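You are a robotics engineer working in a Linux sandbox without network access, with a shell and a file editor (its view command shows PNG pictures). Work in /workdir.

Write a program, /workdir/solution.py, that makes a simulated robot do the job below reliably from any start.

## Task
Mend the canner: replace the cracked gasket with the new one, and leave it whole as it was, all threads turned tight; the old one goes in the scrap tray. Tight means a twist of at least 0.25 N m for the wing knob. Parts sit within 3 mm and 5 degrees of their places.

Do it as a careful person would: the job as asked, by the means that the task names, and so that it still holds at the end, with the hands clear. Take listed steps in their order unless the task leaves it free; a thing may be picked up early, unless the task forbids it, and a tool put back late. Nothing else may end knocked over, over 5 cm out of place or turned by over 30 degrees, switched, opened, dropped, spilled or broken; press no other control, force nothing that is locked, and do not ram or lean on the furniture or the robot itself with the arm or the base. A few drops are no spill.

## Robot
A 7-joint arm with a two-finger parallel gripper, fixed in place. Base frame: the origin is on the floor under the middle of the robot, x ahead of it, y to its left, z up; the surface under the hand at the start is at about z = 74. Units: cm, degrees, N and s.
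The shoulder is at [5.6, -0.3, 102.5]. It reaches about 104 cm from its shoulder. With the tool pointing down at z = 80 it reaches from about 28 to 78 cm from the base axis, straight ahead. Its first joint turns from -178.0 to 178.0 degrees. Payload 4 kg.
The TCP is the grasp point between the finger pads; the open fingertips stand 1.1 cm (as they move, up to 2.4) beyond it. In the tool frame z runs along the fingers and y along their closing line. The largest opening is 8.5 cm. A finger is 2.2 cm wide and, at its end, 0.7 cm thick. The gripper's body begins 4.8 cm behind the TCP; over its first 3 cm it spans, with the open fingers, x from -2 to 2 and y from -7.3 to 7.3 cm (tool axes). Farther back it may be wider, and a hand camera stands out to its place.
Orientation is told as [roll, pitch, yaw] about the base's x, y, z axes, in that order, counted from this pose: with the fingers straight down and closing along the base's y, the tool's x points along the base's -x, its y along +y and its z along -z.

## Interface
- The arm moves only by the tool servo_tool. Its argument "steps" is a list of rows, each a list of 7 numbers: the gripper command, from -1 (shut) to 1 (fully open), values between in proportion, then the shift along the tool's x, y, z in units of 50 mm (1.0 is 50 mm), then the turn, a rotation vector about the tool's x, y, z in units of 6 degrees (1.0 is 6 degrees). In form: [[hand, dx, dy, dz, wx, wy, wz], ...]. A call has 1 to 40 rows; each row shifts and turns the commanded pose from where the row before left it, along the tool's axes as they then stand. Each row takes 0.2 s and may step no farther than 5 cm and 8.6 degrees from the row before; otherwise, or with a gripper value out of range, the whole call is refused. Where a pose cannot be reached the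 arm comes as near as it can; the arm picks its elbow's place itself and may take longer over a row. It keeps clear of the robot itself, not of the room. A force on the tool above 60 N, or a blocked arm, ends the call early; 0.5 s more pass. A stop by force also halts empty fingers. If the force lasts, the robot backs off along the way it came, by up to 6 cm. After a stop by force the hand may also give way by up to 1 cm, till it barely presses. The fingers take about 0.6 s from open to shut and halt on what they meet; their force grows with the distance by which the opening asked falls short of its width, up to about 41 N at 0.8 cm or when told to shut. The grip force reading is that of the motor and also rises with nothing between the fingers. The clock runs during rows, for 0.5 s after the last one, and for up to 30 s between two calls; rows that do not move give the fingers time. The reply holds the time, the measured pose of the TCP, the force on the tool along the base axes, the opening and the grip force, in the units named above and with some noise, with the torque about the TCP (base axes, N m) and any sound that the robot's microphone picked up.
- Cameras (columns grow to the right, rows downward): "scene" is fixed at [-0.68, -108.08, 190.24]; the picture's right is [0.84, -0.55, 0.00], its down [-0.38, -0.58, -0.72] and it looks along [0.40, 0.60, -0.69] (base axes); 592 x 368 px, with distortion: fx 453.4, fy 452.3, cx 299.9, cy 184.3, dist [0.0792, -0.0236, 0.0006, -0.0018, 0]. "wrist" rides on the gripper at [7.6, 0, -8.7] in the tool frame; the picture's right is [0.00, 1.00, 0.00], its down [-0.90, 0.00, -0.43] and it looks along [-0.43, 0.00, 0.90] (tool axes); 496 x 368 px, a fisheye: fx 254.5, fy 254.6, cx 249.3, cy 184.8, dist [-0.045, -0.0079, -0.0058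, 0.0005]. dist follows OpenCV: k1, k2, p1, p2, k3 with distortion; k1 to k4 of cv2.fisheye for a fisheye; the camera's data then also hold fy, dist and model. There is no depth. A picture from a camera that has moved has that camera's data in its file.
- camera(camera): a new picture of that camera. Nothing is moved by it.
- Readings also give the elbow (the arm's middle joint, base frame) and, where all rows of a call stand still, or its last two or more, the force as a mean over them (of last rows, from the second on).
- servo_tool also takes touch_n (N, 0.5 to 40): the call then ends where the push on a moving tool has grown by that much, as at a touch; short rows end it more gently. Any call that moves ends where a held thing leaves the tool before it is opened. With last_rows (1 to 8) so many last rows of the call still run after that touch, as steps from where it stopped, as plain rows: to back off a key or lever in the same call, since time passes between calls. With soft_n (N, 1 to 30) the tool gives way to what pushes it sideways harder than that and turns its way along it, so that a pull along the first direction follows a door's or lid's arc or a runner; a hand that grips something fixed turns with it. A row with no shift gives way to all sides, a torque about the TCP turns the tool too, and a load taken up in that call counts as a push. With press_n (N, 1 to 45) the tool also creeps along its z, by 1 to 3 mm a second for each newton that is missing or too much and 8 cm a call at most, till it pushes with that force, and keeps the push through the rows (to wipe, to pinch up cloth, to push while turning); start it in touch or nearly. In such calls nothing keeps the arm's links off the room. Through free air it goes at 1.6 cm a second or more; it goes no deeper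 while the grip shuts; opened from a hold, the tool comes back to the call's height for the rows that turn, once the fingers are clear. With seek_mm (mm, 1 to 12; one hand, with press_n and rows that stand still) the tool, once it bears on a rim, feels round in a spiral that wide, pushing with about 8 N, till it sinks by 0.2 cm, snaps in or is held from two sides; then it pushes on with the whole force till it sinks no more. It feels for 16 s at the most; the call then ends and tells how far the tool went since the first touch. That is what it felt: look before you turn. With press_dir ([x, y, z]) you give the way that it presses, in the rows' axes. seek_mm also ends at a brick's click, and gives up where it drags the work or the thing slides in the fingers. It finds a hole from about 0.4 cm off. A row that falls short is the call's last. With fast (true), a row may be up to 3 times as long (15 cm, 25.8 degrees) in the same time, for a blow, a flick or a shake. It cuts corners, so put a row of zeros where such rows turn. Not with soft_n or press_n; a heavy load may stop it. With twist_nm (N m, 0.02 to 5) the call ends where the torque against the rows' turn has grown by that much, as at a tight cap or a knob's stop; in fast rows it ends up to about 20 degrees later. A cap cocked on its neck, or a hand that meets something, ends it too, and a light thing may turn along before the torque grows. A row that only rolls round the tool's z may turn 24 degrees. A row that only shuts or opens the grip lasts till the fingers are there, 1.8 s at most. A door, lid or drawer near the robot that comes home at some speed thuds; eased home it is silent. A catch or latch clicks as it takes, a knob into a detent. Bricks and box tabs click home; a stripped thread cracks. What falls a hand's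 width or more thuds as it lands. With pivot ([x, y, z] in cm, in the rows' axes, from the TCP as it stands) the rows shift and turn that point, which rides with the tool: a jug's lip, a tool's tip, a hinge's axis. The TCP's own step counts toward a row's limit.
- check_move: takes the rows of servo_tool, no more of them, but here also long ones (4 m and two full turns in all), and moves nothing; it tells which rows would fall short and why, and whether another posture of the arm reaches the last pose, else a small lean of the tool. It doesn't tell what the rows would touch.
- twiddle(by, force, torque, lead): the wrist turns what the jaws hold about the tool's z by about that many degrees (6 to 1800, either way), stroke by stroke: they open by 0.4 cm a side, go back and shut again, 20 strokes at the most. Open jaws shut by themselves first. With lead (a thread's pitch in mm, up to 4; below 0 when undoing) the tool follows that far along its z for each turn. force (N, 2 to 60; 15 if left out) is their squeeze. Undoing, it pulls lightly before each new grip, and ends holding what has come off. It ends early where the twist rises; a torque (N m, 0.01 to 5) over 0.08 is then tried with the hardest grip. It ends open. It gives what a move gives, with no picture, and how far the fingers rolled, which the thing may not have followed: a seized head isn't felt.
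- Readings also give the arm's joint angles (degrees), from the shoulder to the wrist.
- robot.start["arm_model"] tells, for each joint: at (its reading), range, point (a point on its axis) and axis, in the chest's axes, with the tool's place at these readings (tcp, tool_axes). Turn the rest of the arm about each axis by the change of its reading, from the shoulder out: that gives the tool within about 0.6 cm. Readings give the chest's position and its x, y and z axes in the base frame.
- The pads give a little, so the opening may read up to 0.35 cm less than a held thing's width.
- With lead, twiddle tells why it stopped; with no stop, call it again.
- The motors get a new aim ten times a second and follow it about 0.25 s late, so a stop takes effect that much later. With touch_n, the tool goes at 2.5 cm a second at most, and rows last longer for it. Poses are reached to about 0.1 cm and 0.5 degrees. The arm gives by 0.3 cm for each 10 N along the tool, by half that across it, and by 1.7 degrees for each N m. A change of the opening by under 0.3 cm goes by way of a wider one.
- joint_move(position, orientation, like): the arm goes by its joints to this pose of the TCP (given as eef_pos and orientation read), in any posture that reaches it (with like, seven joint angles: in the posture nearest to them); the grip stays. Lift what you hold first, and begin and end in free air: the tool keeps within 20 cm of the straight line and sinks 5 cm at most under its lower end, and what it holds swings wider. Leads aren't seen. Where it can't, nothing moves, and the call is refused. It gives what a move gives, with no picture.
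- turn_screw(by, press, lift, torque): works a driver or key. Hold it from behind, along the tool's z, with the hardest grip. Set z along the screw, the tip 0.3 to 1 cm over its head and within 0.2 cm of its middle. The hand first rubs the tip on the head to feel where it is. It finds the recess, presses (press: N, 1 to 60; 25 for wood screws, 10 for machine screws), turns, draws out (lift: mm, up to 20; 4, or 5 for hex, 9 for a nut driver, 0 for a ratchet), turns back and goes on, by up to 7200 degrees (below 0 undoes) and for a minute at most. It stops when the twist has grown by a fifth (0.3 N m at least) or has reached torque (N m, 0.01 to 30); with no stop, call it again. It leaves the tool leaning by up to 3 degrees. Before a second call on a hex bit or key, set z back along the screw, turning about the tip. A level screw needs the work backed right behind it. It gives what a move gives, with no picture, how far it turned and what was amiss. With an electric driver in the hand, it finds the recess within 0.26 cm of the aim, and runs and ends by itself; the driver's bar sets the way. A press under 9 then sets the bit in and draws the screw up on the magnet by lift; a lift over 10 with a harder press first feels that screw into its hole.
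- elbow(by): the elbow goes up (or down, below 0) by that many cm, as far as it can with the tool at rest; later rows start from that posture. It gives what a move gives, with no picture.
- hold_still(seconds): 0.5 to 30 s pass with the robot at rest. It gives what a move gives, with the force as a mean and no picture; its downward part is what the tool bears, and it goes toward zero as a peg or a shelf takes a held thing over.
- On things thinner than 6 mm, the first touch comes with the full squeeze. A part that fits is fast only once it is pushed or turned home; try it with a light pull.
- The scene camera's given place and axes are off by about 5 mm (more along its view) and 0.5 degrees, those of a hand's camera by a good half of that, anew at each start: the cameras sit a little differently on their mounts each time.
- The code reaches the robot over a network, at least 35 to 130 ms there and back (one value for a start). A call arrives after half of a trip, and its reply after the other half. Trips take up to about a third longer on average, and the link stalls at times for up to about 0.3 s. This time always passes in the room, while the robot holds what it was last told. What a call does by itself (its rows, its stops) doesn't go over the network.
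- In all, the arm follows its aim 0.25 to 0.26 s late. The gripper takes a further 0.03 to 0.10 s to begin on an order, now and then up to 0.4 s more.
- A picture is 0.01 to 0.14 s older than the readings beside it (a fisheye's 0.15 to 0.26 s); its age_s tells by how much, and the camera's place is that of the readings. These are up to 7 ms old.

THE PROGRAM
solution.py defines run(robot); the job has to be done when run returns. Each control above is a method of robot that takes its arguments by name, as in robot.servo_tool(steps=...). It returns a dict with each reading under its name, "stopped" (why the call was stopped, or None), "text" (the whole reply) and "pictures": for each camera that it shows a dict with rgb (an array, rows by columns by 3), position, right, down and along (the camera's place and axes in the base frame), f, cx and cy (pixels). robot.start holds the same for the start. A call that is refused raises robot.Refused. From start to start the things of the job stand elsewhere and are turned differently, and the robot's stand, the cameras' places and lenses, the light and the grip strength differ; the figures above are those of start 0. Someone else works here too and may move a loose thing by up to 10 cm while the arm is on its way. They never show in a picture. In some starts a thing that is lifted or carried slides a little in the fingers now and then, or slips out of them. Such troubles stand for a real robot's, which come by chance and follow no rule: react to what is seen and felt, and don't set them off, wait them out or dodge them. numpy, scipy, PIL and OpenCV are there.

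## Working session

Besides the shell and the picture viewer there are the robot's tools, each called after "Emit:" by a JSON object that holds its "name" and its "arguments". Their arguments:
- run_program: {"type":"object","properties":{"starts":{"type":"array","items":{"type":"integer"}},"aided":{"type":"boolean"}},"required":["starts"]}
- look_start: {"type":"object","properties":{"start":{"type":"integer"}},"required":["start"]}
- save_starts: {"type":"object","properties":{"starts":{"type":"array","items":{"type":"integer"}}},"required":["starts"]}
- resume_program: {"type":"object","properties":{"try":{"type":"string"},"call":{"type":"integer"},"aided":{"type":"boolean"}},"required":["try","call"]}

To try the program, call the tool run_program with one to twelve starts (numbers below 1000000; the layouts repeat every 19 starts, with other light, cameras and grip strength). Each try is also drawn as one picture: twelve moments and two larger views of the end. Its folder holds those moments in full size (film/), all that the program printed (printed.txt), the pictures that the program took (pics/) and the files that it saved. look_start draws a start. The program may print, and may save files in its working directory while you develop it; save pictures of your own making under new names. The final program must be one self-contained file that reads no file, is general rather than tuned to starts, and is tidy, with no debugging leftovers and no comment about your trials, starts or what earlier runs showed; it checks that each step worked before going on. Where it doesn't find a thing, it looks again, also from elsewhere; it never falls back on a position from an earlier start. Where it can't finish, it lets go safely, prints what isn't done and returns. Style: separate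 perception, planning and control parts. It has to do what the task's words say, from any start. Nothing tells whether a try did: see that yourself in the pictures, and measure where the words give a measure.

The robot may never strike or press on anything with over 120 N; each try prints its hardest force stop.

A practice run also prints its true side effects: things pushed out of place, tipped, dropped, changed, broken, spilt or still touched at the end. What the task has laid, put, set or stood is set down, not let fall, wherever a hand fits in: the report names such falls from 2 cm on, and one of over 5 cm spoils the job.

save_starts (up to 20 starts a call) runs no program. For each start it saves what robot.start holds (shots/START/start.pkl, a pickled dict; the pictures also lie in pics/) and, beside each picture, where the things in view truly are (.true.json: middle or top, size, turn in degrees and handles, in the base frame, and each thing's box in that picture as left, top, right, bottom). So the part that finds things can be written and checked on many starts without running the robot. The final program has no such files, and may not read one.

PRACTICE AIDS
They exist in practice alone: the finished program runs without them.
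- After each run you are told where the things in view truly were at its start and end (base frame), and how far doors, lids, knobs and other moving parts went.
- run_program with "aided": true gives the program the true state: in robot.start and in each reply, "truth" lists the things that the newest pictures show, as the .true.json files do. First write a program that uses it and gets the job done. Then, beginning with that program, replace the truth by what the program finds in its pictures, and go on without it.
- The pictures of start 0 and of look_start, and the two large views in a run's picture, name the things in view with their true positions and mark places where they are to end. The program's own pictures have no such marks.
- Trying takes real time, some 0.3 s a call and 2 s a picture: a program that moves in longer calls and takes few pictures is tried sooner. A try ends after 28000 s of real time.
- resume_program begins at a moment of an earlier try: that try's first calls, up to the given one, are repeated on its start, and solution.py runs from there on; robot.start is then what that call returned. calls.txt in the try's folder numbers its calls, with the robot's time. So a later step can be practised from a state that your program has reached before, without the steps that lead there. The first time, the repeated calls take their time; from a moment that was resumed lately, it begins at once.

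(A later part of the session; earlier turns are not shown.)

Emit:
{"name": "run_program", "arguments": {"starts": [0], "aided": true}}

```text
start 0: the program ran to its end; ended at 17 s after 14 calls; force stops 0; side effects: none; picture: runs/002_start0/film.png
truly, at the start (base frame, cm): canner pot middle [75.1, -3.7, 82.3], turned -66.0 degrees; gasket middle [41.5, 3.2, 74.6], turned -163.0 degrees; canner lid middle [75.1, -3.7, 92.9], turned -66.0 degrees; wing knob middle [85.9, 1.2, 91.0], turned -66.0 degrees; wing knob middle [62.8, 3.5, 91.0], turned -66.0 degrees; wing knob middle [72.4, -17.7, 91.0], turned -66.0 degrees; cracked gasket middle [73.7, -4.3, 88.1], turned -66.0 degrees; canner scrap top [42.6, -47.9, 74.4], turned -90.0 degrees
truly, at the end (base frame, cm): canner pot middle [75.1, -3.7, 82.3], turned -66.0 degrees; gasket middle [41.5, 3.2, 74.6], turned -163.0 degrees; canner lid middle [75.1, -3.7, 92.9], turned -66.0 degrees; wing knob middle [85.9, 1.2, 91.0], turned -66.0 degrees; wing knob middle [62.8, 3.5, 91.0], turned -66.0 degrees; wing knob middle [72.4, -17.7, 91.0], turned -66.0 degrees; cracked gasket middle [73.7, -4.3, 88.1], turned -66.0 degrees; canner scrap top [42.6, -47.9, 74.4], turned -90.0 degrees
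est position: [-0.01, -0.02, 102.48]
chest axes: [[1.0, 0.0, 0.0], [0.0, 1.0, 0.0], [0.0, 0.0, 1.0]]
clock: 14.5
eef_pos: [54.44, -4.54, 89.79]
orientation: [-0.2, -39.7, -0.1]
wrist_force: [0.5, 0.0, -0.2]
ft_torque: [0.0, -0.08, 0.02]
opening: 8.54
finger_force: 0.1
joint angles: [-32.6, 24.4, -30.2, 131.9, -26.5, -14.6, -143.0]
elbow: [20.06, -9.76, 140.67]
joints allow a turn about the tool's z of: [90.0, -360.0]
chest position: [-0.0, -0.02, 102.48]
chest axes: [[1.0, 0.0, 0.0], [0.0, 1.0, 0.0], [0.0, 0.0, 1.0]]
clock: 16.8
eef_pos: [58.87, 2.95, 95.95]
orientation: [0.0, -10.0, 0.0]
wrist_force: [0.4, -0.6, 1.1]
ft_torque: [0.03, 0.03, 0.04]
opening: 8.54
finger_force: 0.0
joint angles: [23.7, 28.9, 31.3, 89.1, -18.2, 56.7, -168.1]
elbow: [25.07, 7.83, 139.05]
joints allow a turn about the tool's z of: [40.0, -360.0]
chest position: [-0.0, -0.02, 102.48]
chest axes: [[1.0, 0.0001, 0.0], [-0.0001, 1.0, 0.0], [0.0, 0.0, 1.0]]
{'stopped': None, 'text': 'would fall short: row 1 (row 1: joint 7 at its end (1 is at the shoulder); short by 4.6 cm and 0.0 degrees; no clear posture reaches the last pose from here; it does with the tool turned by [21.0, -21.0, 4.0] degrees about the base axes)', 'would fall short': 'row 1 (row 1: joint 7 at its end (1 is at the shoulder); short by 4.6 cm and 0.0 degrees; no clear posture reaches the last pose from here; it does with the tool turned by [21.0, -21.0, 4.0] degrees about the base axes)', 'truth': [{'name': 'canner pot', 'centre': [75.1, -3.7, 82.3], 'size': [28.8, 26.6, 16.6], 'yaw': -66.0, 'tilt': 0, 'foot_top_z': [74.0, 90.6]}, {'name': 'gasket', 'centre': [41.5, 3.2, 74.6], 'size': [22.6, 22.6, 1.2], 'yaw': -163.0, 'tilt': 0, 'foot_top_z': [74.0, 75.2]}, {'name': 'canner lid', 'centre': [75.1, -3.7, 92.9], 'size': [26.2, 26.7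, 8.5], 'yaw': -66.0, 'tilt': 0, 'foot_top_z': [88.7, 97.2]}, {'name': 'wing knob', 'centre': [85.9, 1.2, 91.0], 'size': [5.0, 2.4, 2.8], 'yaw': -66.0, 'tilt': 0, 'foot_top_z': [89.6, 92.4]}, {'name': 'wing knob', 'centre': [62.8, 3.5, 91.0], 'size': [5.0, 2.4, 2.8], 'yaw': -66.0, 'tilt': 0, 'foot_top_z': [89.6, 92.4]}, {'name': 'wing knob', 'centre': [72.4, -17.7, 91.0], 'size': [5.0, 2.4, 2.8], 'yaw': -66.0, 'tilt': 0, 'foot_top_z': [89.6, 92.4]}, {'name': 'cracked gasket', 'centre': [73.7, -4.3, 88.1], 'size': [22.6, 22.6, 1.2], 'yaw': -66.0, 'tilt': 0, 'foot_top_z': [87.5, 88.7]}, {'name': 'canner scrap', 'top': [42.6, -47.9, 74.4], 'size': [26.2, 26.2], 'yaw': -90.0}], 'pictures': {}}
```

```bash
cd /workdir; ls -R runs/002_start0; cat runs/002_start0/calls.txt; head -c 5000 runs/002_start0/printed.txt
```

```text
runs/002_start0:
calls.txt
card.pkl
film
film.png
knob.pkl
pics
printed.txt
side.pkl
solution.py
top1.pkl
top2.pkl

runs/002_start0/film:
00_0s.png
01_0s.png
02_5s.png
03_5s.png
04_5s.png
05_11s.png
06_11s.png
07_17s.png
08_17s.png
09_17s.png
10_17s.png
11_17s.png

runs/002_start0/pics:
000_scene.json
000_scene.png
000_wrist.json
000_wrist.png
004_wrist.json
004_wrist.png
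007_wrist.json
007_wrist.png
010_wrist.json
010_wrist.png
013_wrist.json
013_wrist.png
016_wrist.json
016_wrist.png
1 2.5 s servo_tool
2 5.4 s servo_tool
3 5.5 s camera
4 8.2 s servo_tool
5 10.0 s servo_tool
6 10.0 s camera
7 11.4 s servo_tool
8 11.4 s camera
9 12.9 s servo_tool
10 14.5 s servo_tool
11 14.5 s camera
12 16.8 s servo_tool
13 16.8 s camera
14 16.9 s check_move
/workdir/runs/002_start0 ['.link', 'solution.py', 'printed.txt', 'pics']
[{'name': 'canner pot', 'centre': [75.1, -3.7, 82.3], 'size': [28.8, 26.6, 16.6], 'yaw': -66.0, 'tilt': 0, 'foot_top_z': [74.0, 90.6]}, {'name': 'gasket', 'centre': [41.5, 3.2, 74.6], 'size': [22.6, 22.6, 1.2], 'yaw': -163.0, 'tilt': 0, 'foot_top_z': [74.0, 75.2]}, {'name': 'canner lid', 'centre': [75.1, -3.7, 92.9], 'size': [26.2, 26.7, 8.5], 'yaw': -66.0, 'tilt': 0, 'foot_top_z': [88.7, 97.2]}, {'name': 'wing knob', 'centre': [85.9, 1.2, 91.0], 'size': [5.0, 2.4, 2.8], 'yaw': -66.0, 'tilt': 0, 'foot_top_z': [89.6, 92.4]}, {'name': 'wing knob', 'centre': [62.8, 3.5, 91.0], 'size': [5.0, 2.4, 2.8], 'yaw': -66.0, 'tilt': 0, 'foot_top_z': [89.6, 92.4]}, {'name': 'wing knob', 'centre': [72.4, -17.7, 91.0], 'size': [5.0, 2.4, 2.8], 'yaw': -66.0, 'tilt': 0, 'foot_top_z': [89.6, 92.4]}, {'name': 'cracked gasket', 'centre': [73.7, -4.3, 88.1], 'size': [22.6, 22.6, 1.2], 'yaw': -66.0, 'tilt': 0, 'foot_top_z': [87.5, 88.7]}, {'name': 'canner scrap', 'top': [42.6, -47.9, 74.4], 'size': [26.2, 26.2], 'yaw': -90.0}]
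['Refused', 'start']
clock: 2.5
eef_pos: [44.83, -20.14, 112.03]
orientation: [0.0, 0.0, 0.0]
wrist_force: [-0.4, -0.7, -0.2]
ft_torque: [0.03, 0.01, 0.01]
opening: 8.54
finger_force: 0.2
joint angles: [-32.8, 17.3, -7.6, 72.3, 2.2, 90.5, -154.5]
elbow: [16.23, -7.05, 142.78]
joints allow a turn about the tool's z of: [20.0, -360.0]
chest position: [-0.0, -0.02, 102.48]
chest axes: [[1.0, 0.0, 0.0], [0.0, 1.0, 0.0], [0.0, 0.0, 1.0]] dict_keys(['stopped', 'text', 'clock', 'eef_pos', 'orientation', 'wrist_force', 'ft_torque', 'opening', 'finger_force', 'joint angles', 'elbow', "joints allow a turn about the tool's z of", 'chest position', 'chest axes', 'truth', 'pictures']) dict_keys([])
clock: 5.4
eef_pos: [58.37, -41.88, 99.76]
orientation: [0.1, -24.8, 0.1]
wrist_force: [-0.1, -0.2, -0.1]
ft_torque: [0.05, 0.0, 0.0]
opening: 8.54
finger_force: 0.0
joint angles: [-52.6, 40.5, -11.8, 62.8, -11.2, 60.0, -130.9]
elbow: [22.02, -21.96, 134.63]
joints allow a turn about the tool's z of: [50.0, -340.0]
chest position: [-0.0, -0.02, 102.48]
chest axes: [[1.0, 0.0, 0.0], [0.0, 1.0, 0.0], [0.0, 0.0, 1.0]]
taken dict_keys(['stopped', 'text', 'taken', 'truth', 'pictures'])
clock: 8.2
eef_pos: [49.93, -19.87, 114.95]
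orientation: [-0.1, -10.4, -0.1]
wrist_force: [0.7, -0.2, 0.1]
ft_torque: [-0.02, -0.01, 0.03]
opening: 8.54
finger_force: 0.1
joint angles: [-33.8, 16.8, -9.5, 68.8, -1.5, 85.2, -155.1]
elbow: [15.64, -7.01, 142.78]
joints allow a turn about the tool's z of: [20.0, -360.0]
chest position: [-0.0, -0.02, 102.48]
chest axes: [[1.0, 0.0, 0.0], [0.0, 1.0, 0.0], [0.0, 0.0, 1.0]]
clock: 10.0
eef_pos: [63.6, -4.28, 112.44]
orientation: [-0.2, 0.2, -0.2]
wrist_force: [-0.4, 0.7, -0.5]
ft_torque: [0.0, -0.04, 0.03]
opening: 8.54
finger_force: 0.0
joint angles: [-4.1, 41.5, 0.7, 31.2, -0.2, 107.5, -175.7]
elbow: [33.63, -2.67, 134.05]
joints allow a turn about the tool's z of: [0.0, -360.0]
chest position: [-0.01, -0.01, 102.48]
chest axes: [[1.0, 0.0001, 0.0001], [-0.0001, 1.0, 0.0], [-0.0001, 0.0, 1.0]]
clock: 11.4
eef_pos: [63.79, -4.44, 103.66]
orientation: [0.1, -10.0, 0.2]
wrist_force: [0.1, 0.9, 0.3]
ft_torque: [-0.03, 0.01, -0.01]
opening: 8.54
finger_force: 0.0
joint angles: [0.0, 30.6, 9.2, 67.9, -6.4, 72.0, -170.8]
elbow: [27.57, -0.24, 138.73]
joints allow a turn about the tool's z of: [10.0, -360.0]
chest position: [-0.0, -0.02, 102.48]
chest axes: [[1.0, 0.0, 0.0], [0.0, 1.0, 0.0], [0.0, 0.0, 1.0]]
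clock: 12.9
eef_pos: [53.6, -4.19, 104.23]
orientation: [0.2, -30.4, -0.1]
wrist_force: [1.5, 0.0, 0.8]
ft_torque: [-0.04, -0.05, 0.0]
opening: 8.54
finger_force: 0.0
joint angles: [-0.1, 5.1, 8.5, 110.3, -9.0, 34.9, -165.6]
elbow: [9.79, -0.68, 144.41]
joints allow a turn about the tool's z of: [10.0, -360.0]
chest position: [-0.01, -0.02, 102.48]
chest axes: [[1.0, 0.0, 0.0], [0.0, 1.0, 0.0], [0.0, 0.0, 1.0]]
clock: 14.5
eef_pos: [54.44, -4.54, 89.79]
orientation: [-0.2, -39.7, -0.1]
wrist_force: [0.5, 0.0, -0.2]
ft_torque: [0.0, -0.08, 0.02]
opening: 8.54
finger_force: 0.1
joint angles: [-32.6, 24.4, -30.2, 131.9, -26.5, -14.6, -143.0]
elbow: [20.06, -9.76, 140.67]
joints allow a turn about the tool's z of: [90.0, -360.0]
chest position: [-0.0, -0.02, 102.48]
chest axes: [[1.0, 0.0, 0.0], [0.0, 1.0, 0.0], [0.0, 0.0, 1.0]]
clock: 16.8
eef_pos: [58.87, 2.95, 95.95]
orientation: [0.0, -10.0, 0.0]
wrist_force: [0.4, -0.6, 1.1]
ft_torque: [0.03, 0.03, 0.04]
opening: 8.54
finger_force: 0.0
joint angles: [23.7, 28.9, 31.3, 89.1, -18.2, 56.7, -168.1]
elbow: [25.07, 7.83, 139.05]
joints allow a turn about the tool's z of: [40.0, -360.0]
chest position: [-0.0, -0.02, 102.48]
chest axes: [[1.0, 0.0001, 0.0], [-0.0001, 1.0, 0.0], [0.0, 0.0, 1.0]]
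{'stopped': None, 'text': 'would fall short: row 1 (row 1: joint 7 at its end (1 is at the shoulder); short by 4.6 cm and 0.0 degrees; no clear posture reaches the last pose from here; it does with the 
```

View /workdir/runs/002_start0/film.png

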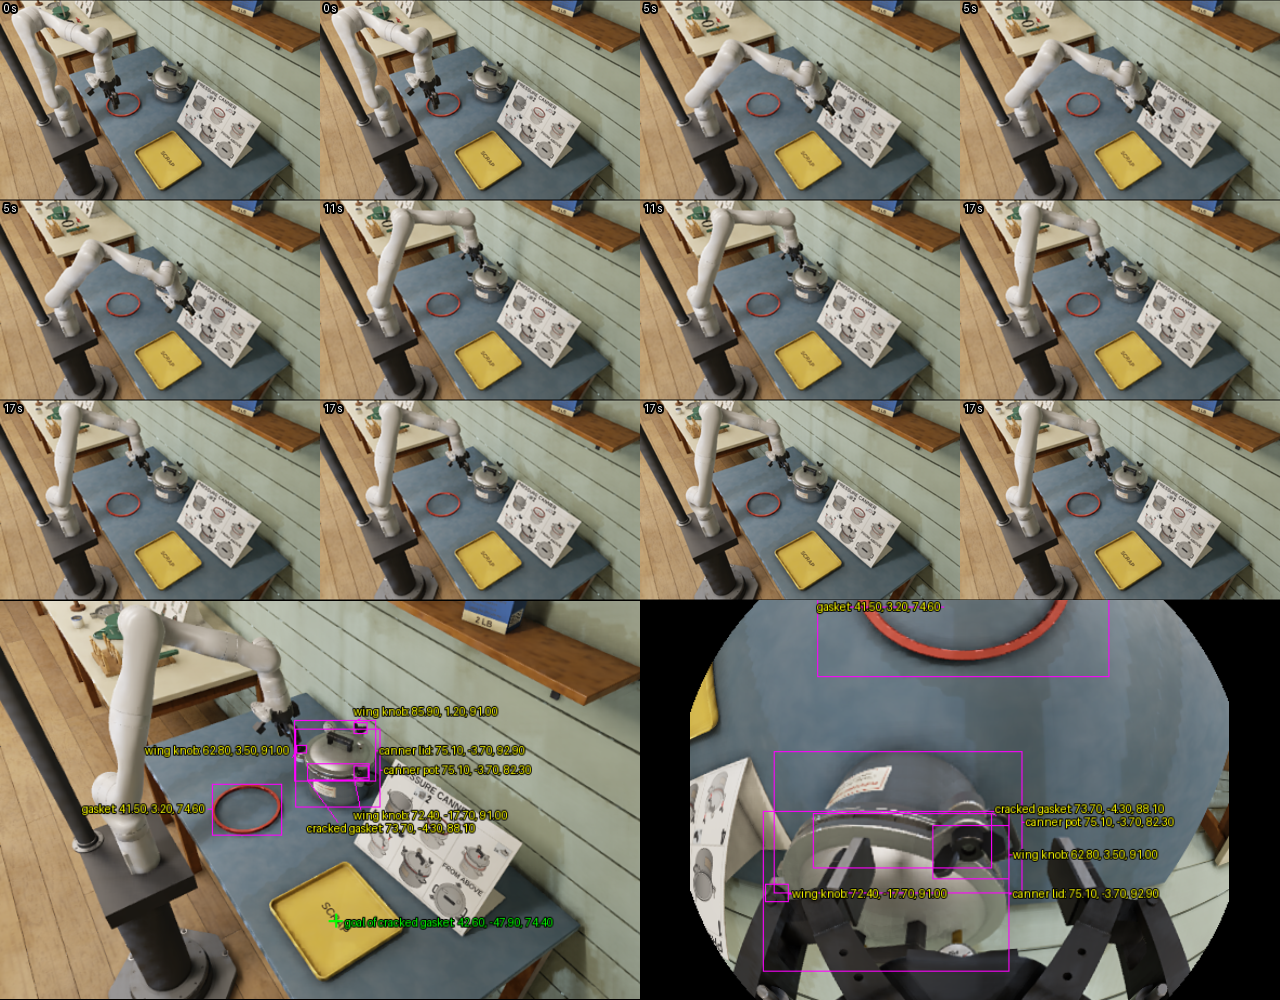

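```bash
cd /workdir; cat > tmp/show.py <<'E'
import sys, cv2, numpy as np
# usage: show.py out cols scale files...
out, cols, sc = sys.argv[1], int(sys.argv[2]), float(sys.argv[3])
ims=[]
for f in sys.argv[4:]:
    rot = f.endswith('@')
    im=cv2.imread(f.rstrip('@'))
    if rot: im=im[::-1,::-1].copy()
    im=cv2.resize(im,None,fx=sc,fy=sc,interpolation=cv2.INTER_CUBIC)
    cv2.putText(im,f.split('/')[-1],(3,14),0,0.5,(0,255,255),1)
    ims.append(im)
h=max(i.shape[0] for i in ims); w=max(i.shape[1] for i in ims)
ims=[cv2.copyMakeBorder(i,0,h-i.shape[0],0,w-i.shape[1],0) for i in ims]
while len(ims)%cols: ims.append(ims[0]*0)
cv2.imwrite(out,np.vstack([np.hstack(ims[i:i+cols]) for i in range(0,len(ims),cols)]))
E
P=runs/002_start0/pics; python3 tmp/show.py tmp/a.png 1 2.5 $P/004_wrist.png@;  python3 tmp/show.py tmp/b.png 2 1.8 $P/007_wrist.png@ $P/010_wrist.png@ $P/013_wrist.png@ $P/016_wrist.png@
```

```text
(no output)
```

View /workdir/tmp/a.png

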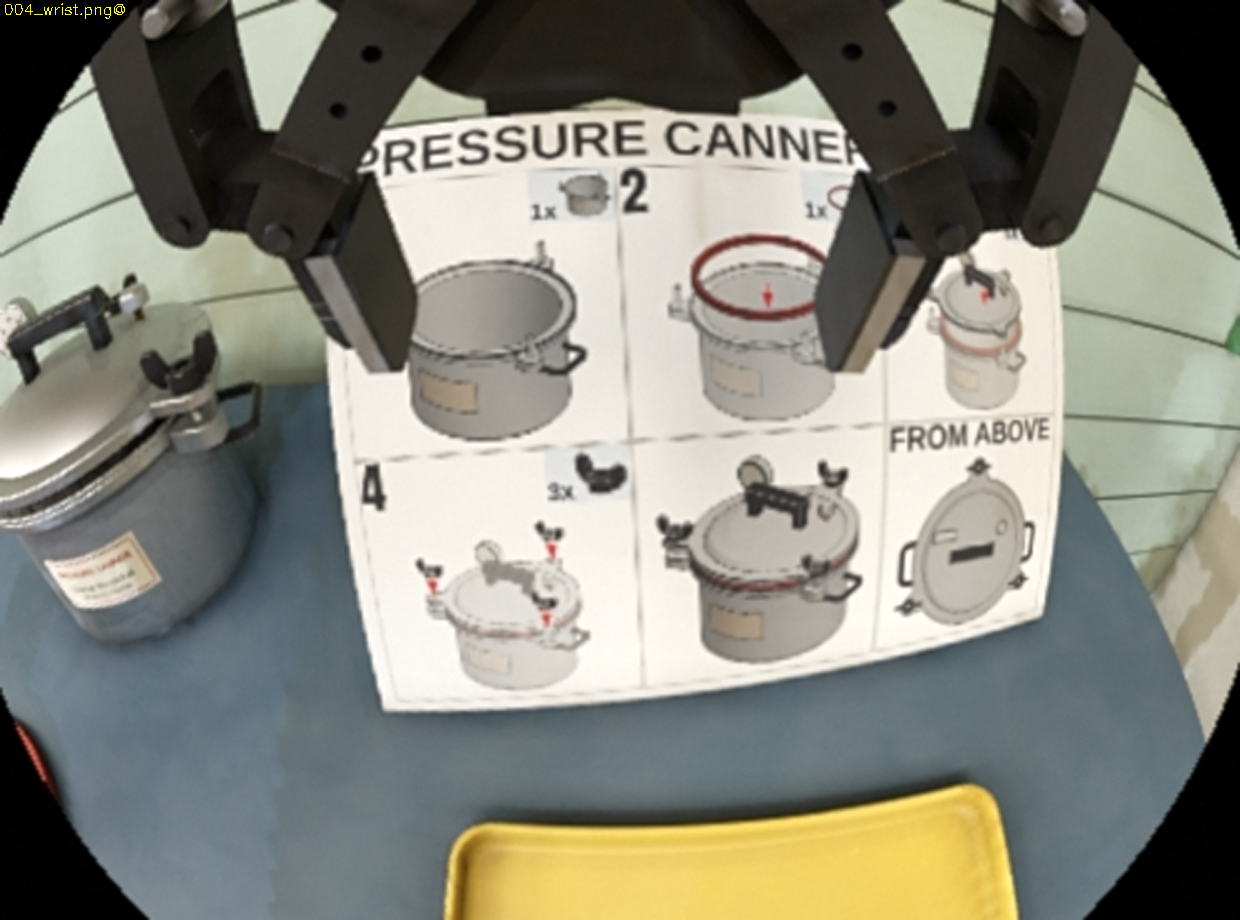

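View /workdir/tmp/b.png

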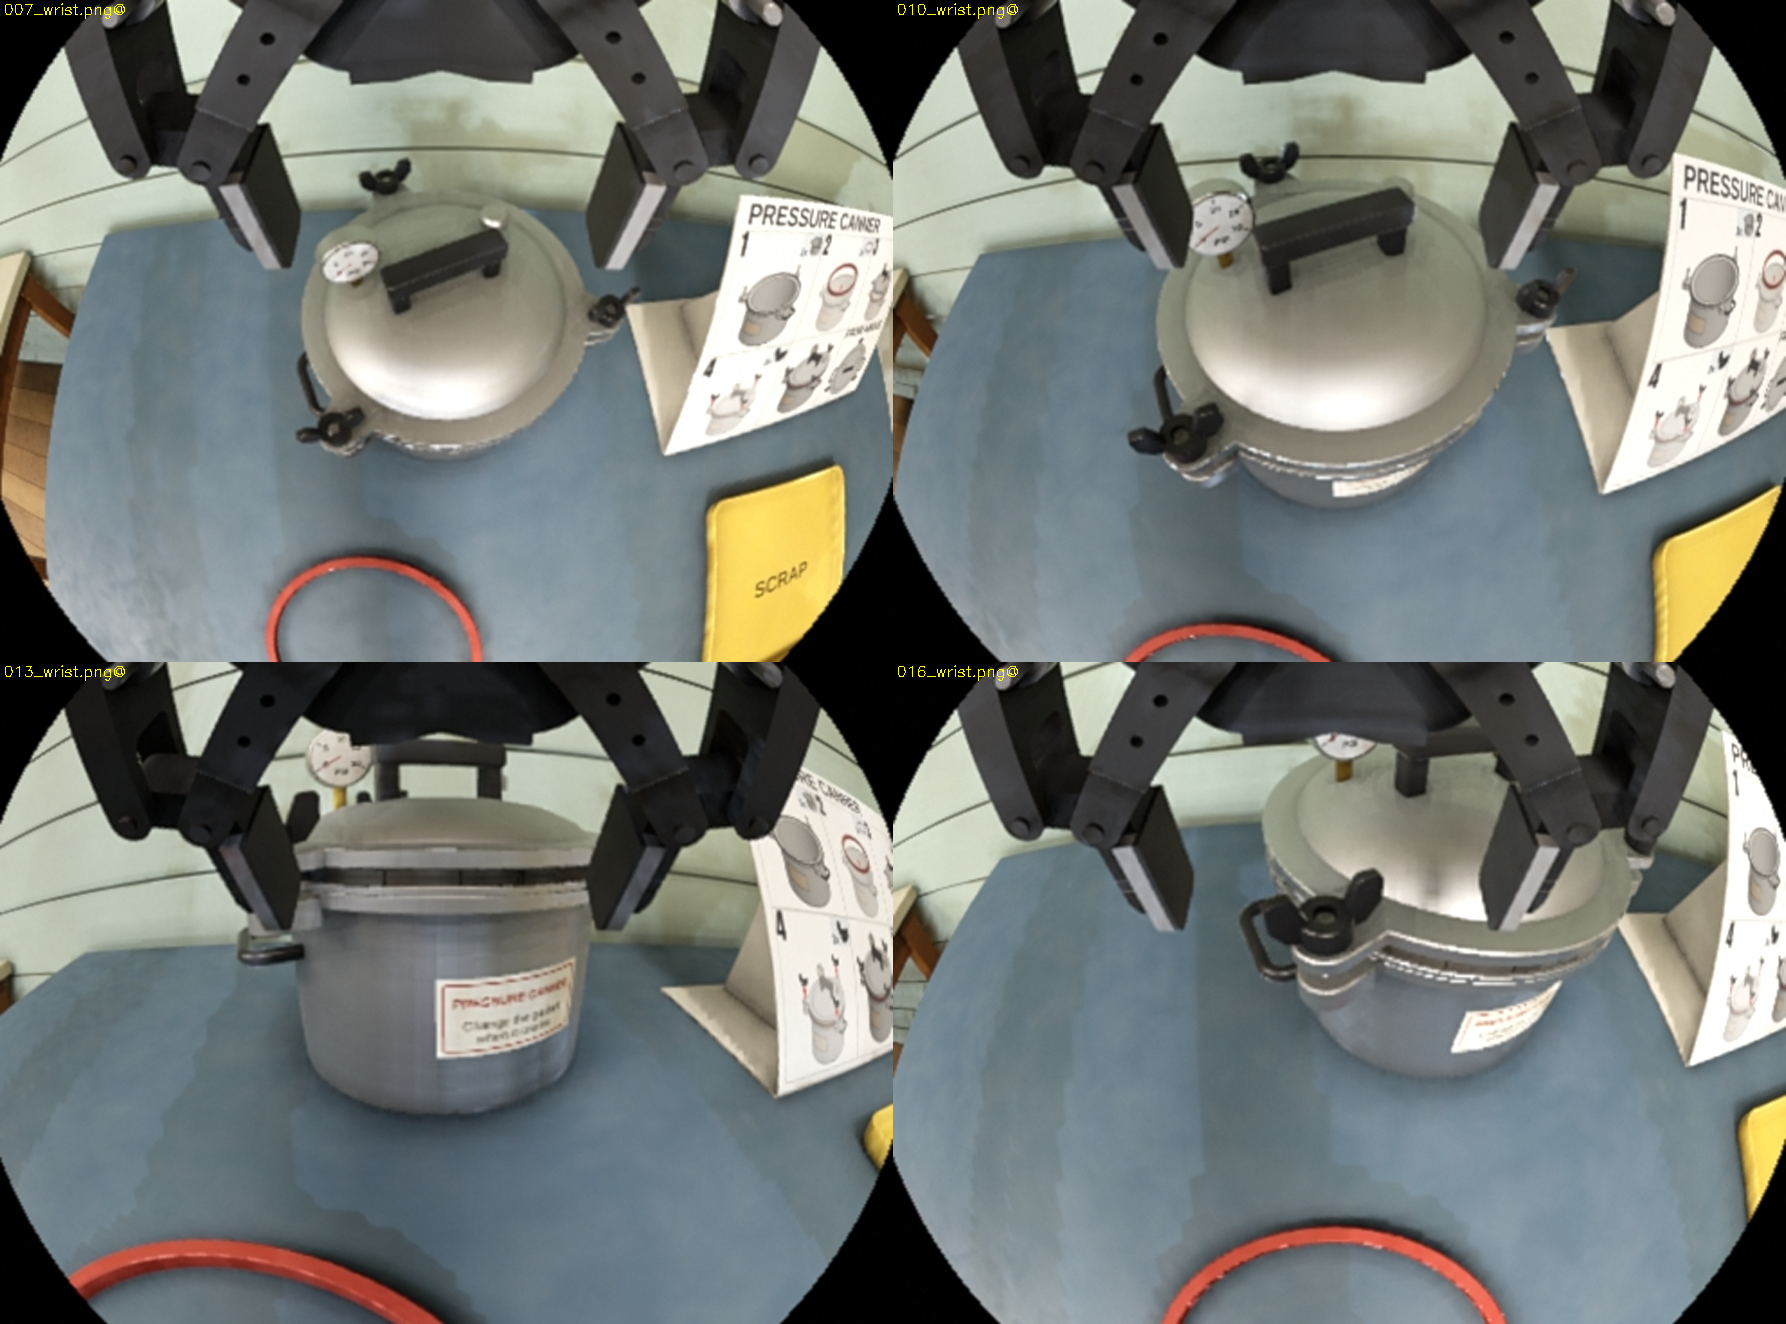

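```bash
cd /workdir; cat > tmp/base.py <<'E'
import numpy as np, cv2, pickle, os, time
from scipy.spatial.transform import Rotation as Rot
R0 = np.diag([-1.0, 1.0, -1.0])
def rot_of(ori): return Rot.from_euler('xyz', ori, degrees=True).as_matrix() @ R0
def ori_of(R): return Rot.from_matrix(R @ R0.T).as_euler('xyz', degrees=True)
def rz(a): return Rot.from_euler('z', a, degrees=True).as_matrix()
def ry(a): return Rot.from_euler('y', a, degrees=True).as_matrix()
def rx(a): return Rot.from_euler('x', a, degrees=True).as_matrix()
def az(p): return np.degrees(np.arctan2(p[1], p[0] - 6))
def wrap(a, m=360): return (a + m / 2) % m - m / 2
def u(a): return np.array([np.cos(np.radians(a)), np.sin(np.radians(a)), 0])
Z = np.array([0, 0, 1.0])
def brief(r):
    skip = ('text', 'truth', 'pictures', 'chest position', 'chest axes', 'elbow', "joints allow a turn about the tool's z of")
    return ' '.join(f'{k}={v}' for k, v in r.items() if k not in skip and v is not None)
class Arm:
    def __init__(s, robot):
        s.r = robot; s.last = robot.start; s.grip = 1.0; s.n = 0
    def call(s, name, **kw):
        r = getattr(s.r, name)(**kw)
        if 'eef_pos' in r: s.last = r
        s.n += 1
        print(s.n, name, {k: v for k, v in kw.items() if k != 'steps'}, brief(r))
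        return r
    @property
    def p(s): return np.array(s.last['eef_pos'], float)
    @property
    def R(s): return rot_of(s.last['orientation'])
    @property
    def yaw(s):
        g = s.last['joint angles'][6] + 180 + az(s.p)
        M = s.R @ R0.T
        y = np.degrees(np.arctan2(M[1, 0] - M[0, 1], M[0, 0] + M[1, 1]))
        return g + wrap(y - g)
    def rows(s, p1, yaw1, tilt1, grip, step=4.0, turn=8.0):
        p, R, yaw = s.p, s.R, s.yaw; out = []
        t0 = Rot.from_matrix(R @ (rz(yaw) @ R0).T).as_rotvec(degrees=True)
        t1 = np.array(tilt1, float); p1 = np.array(p1, float)
        n = max(1, int(np.ceil(max(np.linalg.norm(p1 - p) / step, np.hypot(yaw1 - yaw, np.linalg.norm(t1 - t0)) / turn))))
        for i in range(1, n + 1):
            f = i / n
            Rn = Rot.from_rotvec(t0 + f * (t1 - t0), degrees=True).as_matrix() @ rz(yaw + f * (yaw1 - yaw)) @ R0
            out.append([grip, *(R.T @ (p1 - p) / n / 5), *(Rot.from_matrix(R.T @ Rn).as_rotvec(degrees=True) / 6)])
            R = Rn
        return [[float(x) for x in r] for r in out]
    def go(s, p, yaw=None, tilt=(0, 0, 0), grip=None, step=4.0, turn=8.0, **kw):
        if grip is not None: s.grip = grip
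        if yaw is None: yaw = s.yaw
        rows = s.rows(p, yaw, tilt, s.grip, step, turn)
        for i in range(0, len(rows), 40):
            s.call('servo_tool', steps=rows[i:i + 40], **kw)
            if s.last['stopped']: break
        return s.last
    def hand(s, g, n=1):
        s.grip = g
        return s.call('servo_tool', steps=[[g, 0, 0, 0, 0, 0, 0]] * n)
    def look(s, cam='wrist', name=None):
        r = s.call('camera', camera=cam)
        if name: pickle.dump(dict(r, state=s.last), open(name + '.pkl', 'wb'))
        return r
def truth(r, name):
    return [x for x in r['truth'] if x['name'] == name]
def show(r):
    for t in r['truth']: print('   ', t['name'], t.get('centre'), t.get('yaw'), t.get('tilt'), t.get('size'), t.get('foot_top_z'))
def gw(w): return w / 8.5 * 2 - 1
E
cat tmp/base.py > solution.py; cat >> solution.py <<'E'
def run(robot):
    a = Arm(robot)
    c = np.array(truth(robot.start, 'cracked gasket')[0]['centre']); yaw = truth(robot.start, 'canner pot')[0]['yaw']
    y = yaw % 180
    c[2] = 0
    a.go(c + 108 * Z, y)
    a.look(name='h1')
    a.go(c + 101 * Z, y, grip=gw(5))
    a.look(name='h2')
    a.go(c + 96.3 * Z, y, touch_n=5)
    a.call('hold_still', seconds=1)
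    a.hand(-1)
    a.look(name='h3')
    for i in range(1, 6):
        a.go(c + (96.3 + 0.5 * i) * Z, y)
    show(a.last)
    a.call('hold_still', seconds=1)
    show(a.look('scene'))
    a.go(c + 96.3 * Z, y, step=0.5)
    a.hand(gw(5))
    a.go(c + 104 * Z, y)
    r = a.look('scene'); show(r)
    k = min(truth(r, 'wing knob'), key=lambda t: t['centre'][0]); kp = np.array(k['centre']); kp[2] = 0
    y = k['yaw'] % 180
    a.go(kp + 104 * Z, y)
    a.go(kp + 96 * Z, y, grip=gw(4))
    a.look(name='k1')
    a.go(kp + 91.8 * Z, y, touch_n=5)
    a.look(name='k2')
    a.hand(-1)
    a.look(name='k3')
    r = a.call('twiddle', by=-360, lead=-1.25, force=30, torque=1.0); print(r['text'])
    show(a.look(name='k4'))
E
```

```text
(no output)
```

Emit:
{"name": "run_program", "arguments": {"starts": [5], "aided": true}}

```text
start 5: the program ran to its end; ended at 58 s after 28 calls; force stops 0; side effects: none; picture: runs/003_start5/film.png
truly, at the start (base frame, cm): canner pot middle [64.1, 2.0, 82.3], turned -87.0 degrees; gasket middle [36.5, 12.2, 74.6], turned -88.0 degrees; canner lid middle [64.2, 2.0, 92.9], turned -87.0 degrees; wing knob middle [76.0, 2.5, 91.0], turned -87.0 degrees; wing knob middle [55.4, 13.2, 91.0], turned -87.0 degrees; wing knob middle [56.5, -10.0, 91.0], turned -87.0 degrees; cracked gasket middle [62.6, 1.9, 88.1], turned -87.0 degrees; canner scrap top [42.7, -54.1, 74.4], turned -113.0 degrees
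truly, at the end (base frame, cm): canner pot middle [64.1, 2.0, 82.3], turned -87.0 degrees; gasket middle [36.5, 12.2, 74.6], turned -88.0 degrees; canner lid middle [64.2, 1.9, 92.9], turned -87.0 degrees; wing knob middle [76.0, 2.6, 91.0], turned -87.0 degrees; wing knob middle [55.3, 13.2, 91.1], turned 128.0 degrees; wing knob middle [56.5, -10.0, 91.0], turned -87.0 degrees; cracked gasket middle [62.6, 1.9, 88.1], turned -87.0 degrees; canner scrap top [42.7, -54.1, 74.4], turned -113.0 degrees
1.2] [87.5, 88.7]
    canner scrap None -113.0 None [26.2, 26.2] None
20 servo_tool {} clock=25.4 eef_pos=[55.83, 13.03, 103.92] orientation=[0.0, 0.3, 93.2] wrist_force=[0.9, 0.4, 0.4] ft_torque=[-0.03, 0.04, 0.0] opening=4.99 finger_force=0.0 joint angles=[38.8, 32.8, 44.6, 70.2, -22.2, 85.5, -84.1]
21 servo_tool {} clock=26.4 eef_pos=[55.25, 13.3, 96.01] orientation=[0.2, -0.2, 92.9] wrist_force=[0.2, 0.5, -0.1] ft_torque=[0.0, 0.0, 0.01] opening=4.0 finger_force=0.1 joint angles=[40.6, 35.9, 44.8, 81.3, -25.7, 73.4, -81.1]
22 camera {'camera': 'wrist'} taken=
23 servo_tool {'touch_n': 5} clock=28.7 eef_pos=[55.09, 13.1, 91.84] orientation=[0.0, 0.0, 93.2] wrist_force=[-0.2, 0.8, 0.6] ft_torque=[0.0, 0.02, 0.03] opening=4.0 finger_force=0.2 joint angles=[40.3, 38.0, 43.3, 86.0, -27.2, 66.9, -79.1]
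24 camera {'camera': 'wrist'} taken=
25 servo_tool {} clock=29.8 eef_pos=[55.32, 13.09, 92.0] orientation=[-0.4, 0.0, 93.1] wrist_force=[3.7, 0.5, 1.4] mean force=[2.08, 0.0, 1.4] ft_torque=[0.0, -0.11, 0.05] opening=2.4 finger_force=31.0 joint angles=[40.3, 37.8, 43.3, 85.9, -27.3, 66.7, -79.1]
26 camera {'camera': 'wrist'} taken=
27 twiddle {'by': -360, 'lead': -1.25, 'force': 30, 'torque': 1.0} clock=57.6 eef_pos=[55.35, 13.2, 92.16] orientation=[-0.2, 0.0, -86.9] wrist_force=[-0.2, 0.4, 0.4] mean force=[0.05, 0.09, 0.09] ft_torque=[-0.01, -0.03, -0.02] opening=3.65 finger_force=0.1 joint angles=[5.8, 34.7, -15.0, 83.4, 9.4, 63.4, 70.7] fingers rolled=-360.0 strokes=3
clock: 57.6
eef_pos: [55.35, 13.2, 92.16]
orientation: [-0.2, 0.0, -86.9]
wrist_force: [-0.2, 0.4, 0.4]
mean force: [0.05, 0.09, 0.09]
ft_torque: [-0.01, -0.03, -0.02]
opening: 3.65
finger_force: 0.1
joint angles: [5.8, 34.7, -15.0, 83.4, 9.4, 63.4, 70.7]
elbow: [29.4, 1.85, 137.29]
chest position: [0.0, -0.01, 102.48]
chest axes: [[1.0, 0.0, 0.0], [0.0, 1.0, 0.0], [0.0, 0.0, 1.0]]
fingers rolled: -360.0
strokes: 3
28 camera {'camera': 'wrist'} taken=
    canner pot [64.1, 2.0, 82.3] -87.0 0 [28.8, 26.6, 16.6] [74.0, 90.6]
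    gasket [36.5, 12.2, 74.6] -88.0 0 [22.6, 22.6, 1.2] [74.0, 75.2]
    canner lid [64.2, 1.9, 92.9] -87.0 0 [26.2, 26.7, 8.5] [88.7, 97.2]
    wing knob [76.0, 2.6, 91.0] -87.0 0 [5.0, 2.4, 2.8] [89.6, 92.4]
    wing knob [55.3, 13.2, 91.1] 128.0 0 [5.0, 2.4, 2.8] [89.7, 92.5]
    wing knob [56.5, -10.0, 91.0] -87.0 0 [5.0, 2.4, 2.8] [89.6, 92.4]
    cracked gasket [62.6, 1.9, 88.1] -87.0 0 [22.6, 22.6, 1.2] [87.5, 88.7]
    canner scrap None -113.0 None [26.2, 26.2] None
```

```bash
cd /workdir; cut -c1-330 runs/003_start5/printed.txt | head -40; P=runs/003_start5/pics; ls $P; python3 tmp/show.py tmp/a.png 3 1.3 $(ls $P/*wrist.png | tail -n +2 | head -9)
```

```text
1 servo_tool {} clock=7.4 eef_pos=[62.53, 2.1, 108.05] orientation=[0.2, 0.0, 93.0] wrist_force=[0.2, -0.5, 0.9] ft_torque=[0.02, -0.01, -0.02] opening=8.54 finger_force=0.1 joint angles=[19.4, 40.3, 44.5, 48.7, -27.3, 99.3, -74.2]
2 camera {'camera': 'wrist'} taken=
3 servo_tool {} clock=8.4 eef_pos=[62.55, 1.83, 101.31] orientation=[-0.3, -0.3, 93.1] wrist_force=[-0.5, 0.0, 0.3] ft_torque=[0.04, -0.05, 0.0] opening=5.05 finger_force=0.1 joint angles=[21.7, 40.6, 43.7, 61.4, -27.1, 86.9, -71.1]
4 camera {'camera': 'wrist'} taken=
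5 servo_tool {'touch_n': 5} clock=11.0 eef_pos=[62.64, 1.92, 96.12] orientation=[0.0, 0.2, 93.1] wrist_force=[-0.2, 0.3, -0.4] ft_torque=[-0.03, 0.01, -0.01] opening=5.01 finger_force=0.0 joint angles=[22.6, 42.8, 42.7, 67.5, -27.7, 79.5, -70.0]
6 hold_still {'seconds': 1} clock=12.6 eef_pos=[62.64, 1.91, 96.12] orientation=[0.0, 0.2, 93.1] wrist_force=[0.7, -0.5, -0.8] mean force=[0.07, -0.03, -0.05] ft_torque=[-0.02, -0.02, 0.01] opening=5.01 finger_force=0.0 joint angles=[22.6, 42.7, 42.7, 67.6, -27.7, 79.4, -70.0]
7 servo_tool {} clock=13.8 eef_pos=[62.63, 1.91, 96.12] orientation=[0.0, 0.2, 93.0] wrist_force=[-0.5, -0.2, 0.4] mean force=[-0.33, 0.27, 0.21] ft_torque=[0.05, -0.19, -0.03] opening=2.17 finger_force=30.9 joint angles=[22.6, 42.7, 42.7, 67.6, -27.7, 79.4, -70.1]
8 camera {'camera': 'wrist'} taken=
9 servo_tool {} clock=14.6 eef_pos=[62.62, 1.8, 96.14] orientation=[0.2, 0.2, 93.0] wrist_force=[-0.5, 2.4, -13.5] ft_torque=[0.03, -0.06, -0.03] opening=2.17 finger_force=30.4 joint angles=[22.4, 42.8, 42.6, 67.4, -27.7, 79.8, -70.0]
10 servo_tool {} clock=15.4 eef_pos=[62.59, 1.82, 96.91] orientation=[0.3, 0.0, 92.9] wrist_force=[0.4, -0.6, -25.6] ft_torque=[-0.01, -0.06, -0.11] opening=2.17 finger_force=31.0 joint angles=[22.2, 42.5, 42.6, 66.4, -27.5, 81.0, -70.4]
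11 servo_tool {} clock=16.2 eef_pos=[62.62, 1.91, 97.76] orientation=[0.2, 0.0, 92.8] wrist_force=[0.7, -0.1, -23.2] ft_torque=[-0.02, -0.02, -0.02] opening=2.17 finger_force=30.6 joint angles=[22.7, 42.4, 44.2, 65.5, -28.3, 82.5, -70.2]
12 servo_tool {} stopped=stopped in row 1: the held thing left the tool; the commanded pose is now the measured one clock=17.3 eef_pos=[62.87, 1.76, 100.42] orientation=[-1.7, 0.0, 93.3] wrist_force=[0.3, -0.4, -1.3] ft_torque=[0.01, 0.0, 0.02] opening=0.0 finger_force=24.8 joint angles=[22.7, 40.4, 44.5, 64.1, -27.7, 83.6, -70.
13 servo_tool {} clock=18.1 eef_pos=[62.57, 1.82, 98.68] orientation=[0.1, 0.1, 92.8] wrist_force=[-0.1, 0.0, 0.6] ft_torque=[0.01, 0.0, -0.05] opening=0.0 finger_force=24.6 joint angles=[22.5, 41.9, 44.1, 64.5, -27.8, 83.6, -70.5]
    canner pot [64.2, 2.0, 82.3] -87.0 0 [28.8, 26.6, 16.6] [74.0, 90.6]
    gasket [36.5, 12.2, 74.6] -88.0 0 [22.6, 22.6, 1.2] [74.0, 75.2]
    canner lid [64.2, 2.0, 92.9] -87.0 0 [26.2, 26.7, 8.5] [88.7, 97.2]
    wing knob [76.0, 2.6, 91.0] -87.0 0 [5.0, 2.4, 2.8] [89.6, 92.4]
    wing knob [55.4, 13.2, 91.0] -87.0 0 [5.0, 2.4, 2.8] [89.6, 92.4]
    wing knob [56.5, -10.0, 91.0] -87.0 0 [5.0, 2.4, 2.8] [89.6, 92.4]
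    cracked gasket [62.7, 1.9, 88.1] -87.0 0 [22.6, 22.6, 1.2] [87.5, 88.7]
    canner scrap None -113.0 None [26.2, 26.2] None
14 hold_still {'seconds': 1} clock=19.6 eef_pos=[62.56, 1.84, 98.59] orientation=[0.1, 0.1, 92.9] wrist_force=[-0.2, 0.8, 0.3] mean force=[-0.13, -0.08, 0.28] ft_torque=[-0.03, -0.02, 0.01] opening=0.0 finger_force=24.6 joint angles=[22.6, 42.0, 44.0, 64.6, -27.8, 83.4, -70.5]
15 camera {'camera': 'scene'} taken=
    canner pot [64.2, 2.0, 82.3] -87.0 0 [28.8, 26.6, 16.6] [74.0, 90.6]
    gasket [36.5, 12.2, 74.6] -88.0 0 [22.6, 22.6, 1.2] [74.0, 75.2]
    canner lid [64.2, 2.0, 92.9] -87.0 0 [26.2, 26.7, 8.5] [88.7, 97.2]
    wing knob [76.0, 2.6, 91.0] -87.0 0 [5.0, 2.4, 2.8] [89.6, 92.4]
    wing knob [55.4, 13.2, 91.0] -87.0 0 [5.0, 2.4, 2.8] [89.6, 92.4]
    wing knob [56.5, -10.0, 91.0] -87.0 0 [5.0, 2.4, 2.8] [89.6, 92.4]
    cracked gasket [62.7, 1.9, 88.1] -87.0 0 [22.6, 22.6, 1.2] [87.5, 88.7]
    canner scrap None -113.0 None [26.2, 26.2] None
16 servo_tool {} clock=21.3 eef_pos=[62.65, 1.89, 98.06] orientation=[-0.7, 0.0, 92.9] wrist_force=[-5.4, -0.4, 26.6] ft_torque=[-0.02, 0.15, -0.02] opening=0.0 finger_force=21.5 joint angles=[22.8, 41.8, 43.8, 66.1, -28.0, 81.5, -70.2]
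17 servo_tool {} clock=22.9 eef_pos=[62.68, 1.86, 98.0] orientation=[-0.8, 0.0, 92.9] wrist_force=[0.4, 0.0, 0.1] mean force=[0.3, 0.07, 0.34] ft_torque=[0.02, -0.01, -0.01] opening=4.99 finger_force=0.1 joint angles=[22.8, 41.6, 43.7, 66.4, -27.9, 81.2, -70.1]
18 servo_tool {} clock=23.9 eef_pos=[62.5, 2.09, 102.28] orientation=[0.9, -0.2, 92.9] wrist_force=[-0.1, 1.6, -0.9] ft_torque=[-0.02, 0.06, 0.01] opening=4.99 finger_force=0.1 joint angles=[21.1, 41.2, 43.5, 58.3, -26.9, 90.3, -72.3]
19 camera {'camera': 'scene'} taken=
    canner pot [64.2, 2.0, 82.3] -87.0 0 [28.8, 26.6, 16.6] [74.0, 90.6]
    gasket [36.5, 12.2, 74.6] -88.0 0 [22.6, 22.6, 1.2] [74.0, 75.2]
    canner lid [64.2, 2.0, 92.9] -87.0 0 [26.2, 26.7, 8.5] [88.7, 97.2]
    wing knob [76.0, 2.6, 91.0] -87.0 0 [5.0, 2.4, 2.8] [89.6, 92.4]
    wing knob [55.4, 13.2, 91.0] -87.0 0 [5.0, 2.4, 2.8] [89.6, 92.4]
000_scene.json
000_scene.png
000_wrist.json
000_wrist.png
003_wrist.json
003_wrist.png
005_wrist.json
005_wrist.png
010_wrist.json
010_wrist.png
018_scene.json
018_scene.png
022_scene.json
022_scene.png
025_wrist.json
025_wrist.png
027_wrist.json
027_wrist.png
030_wrist.json
030_wrist.png
033_wrist.json
033_wrist.png
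```

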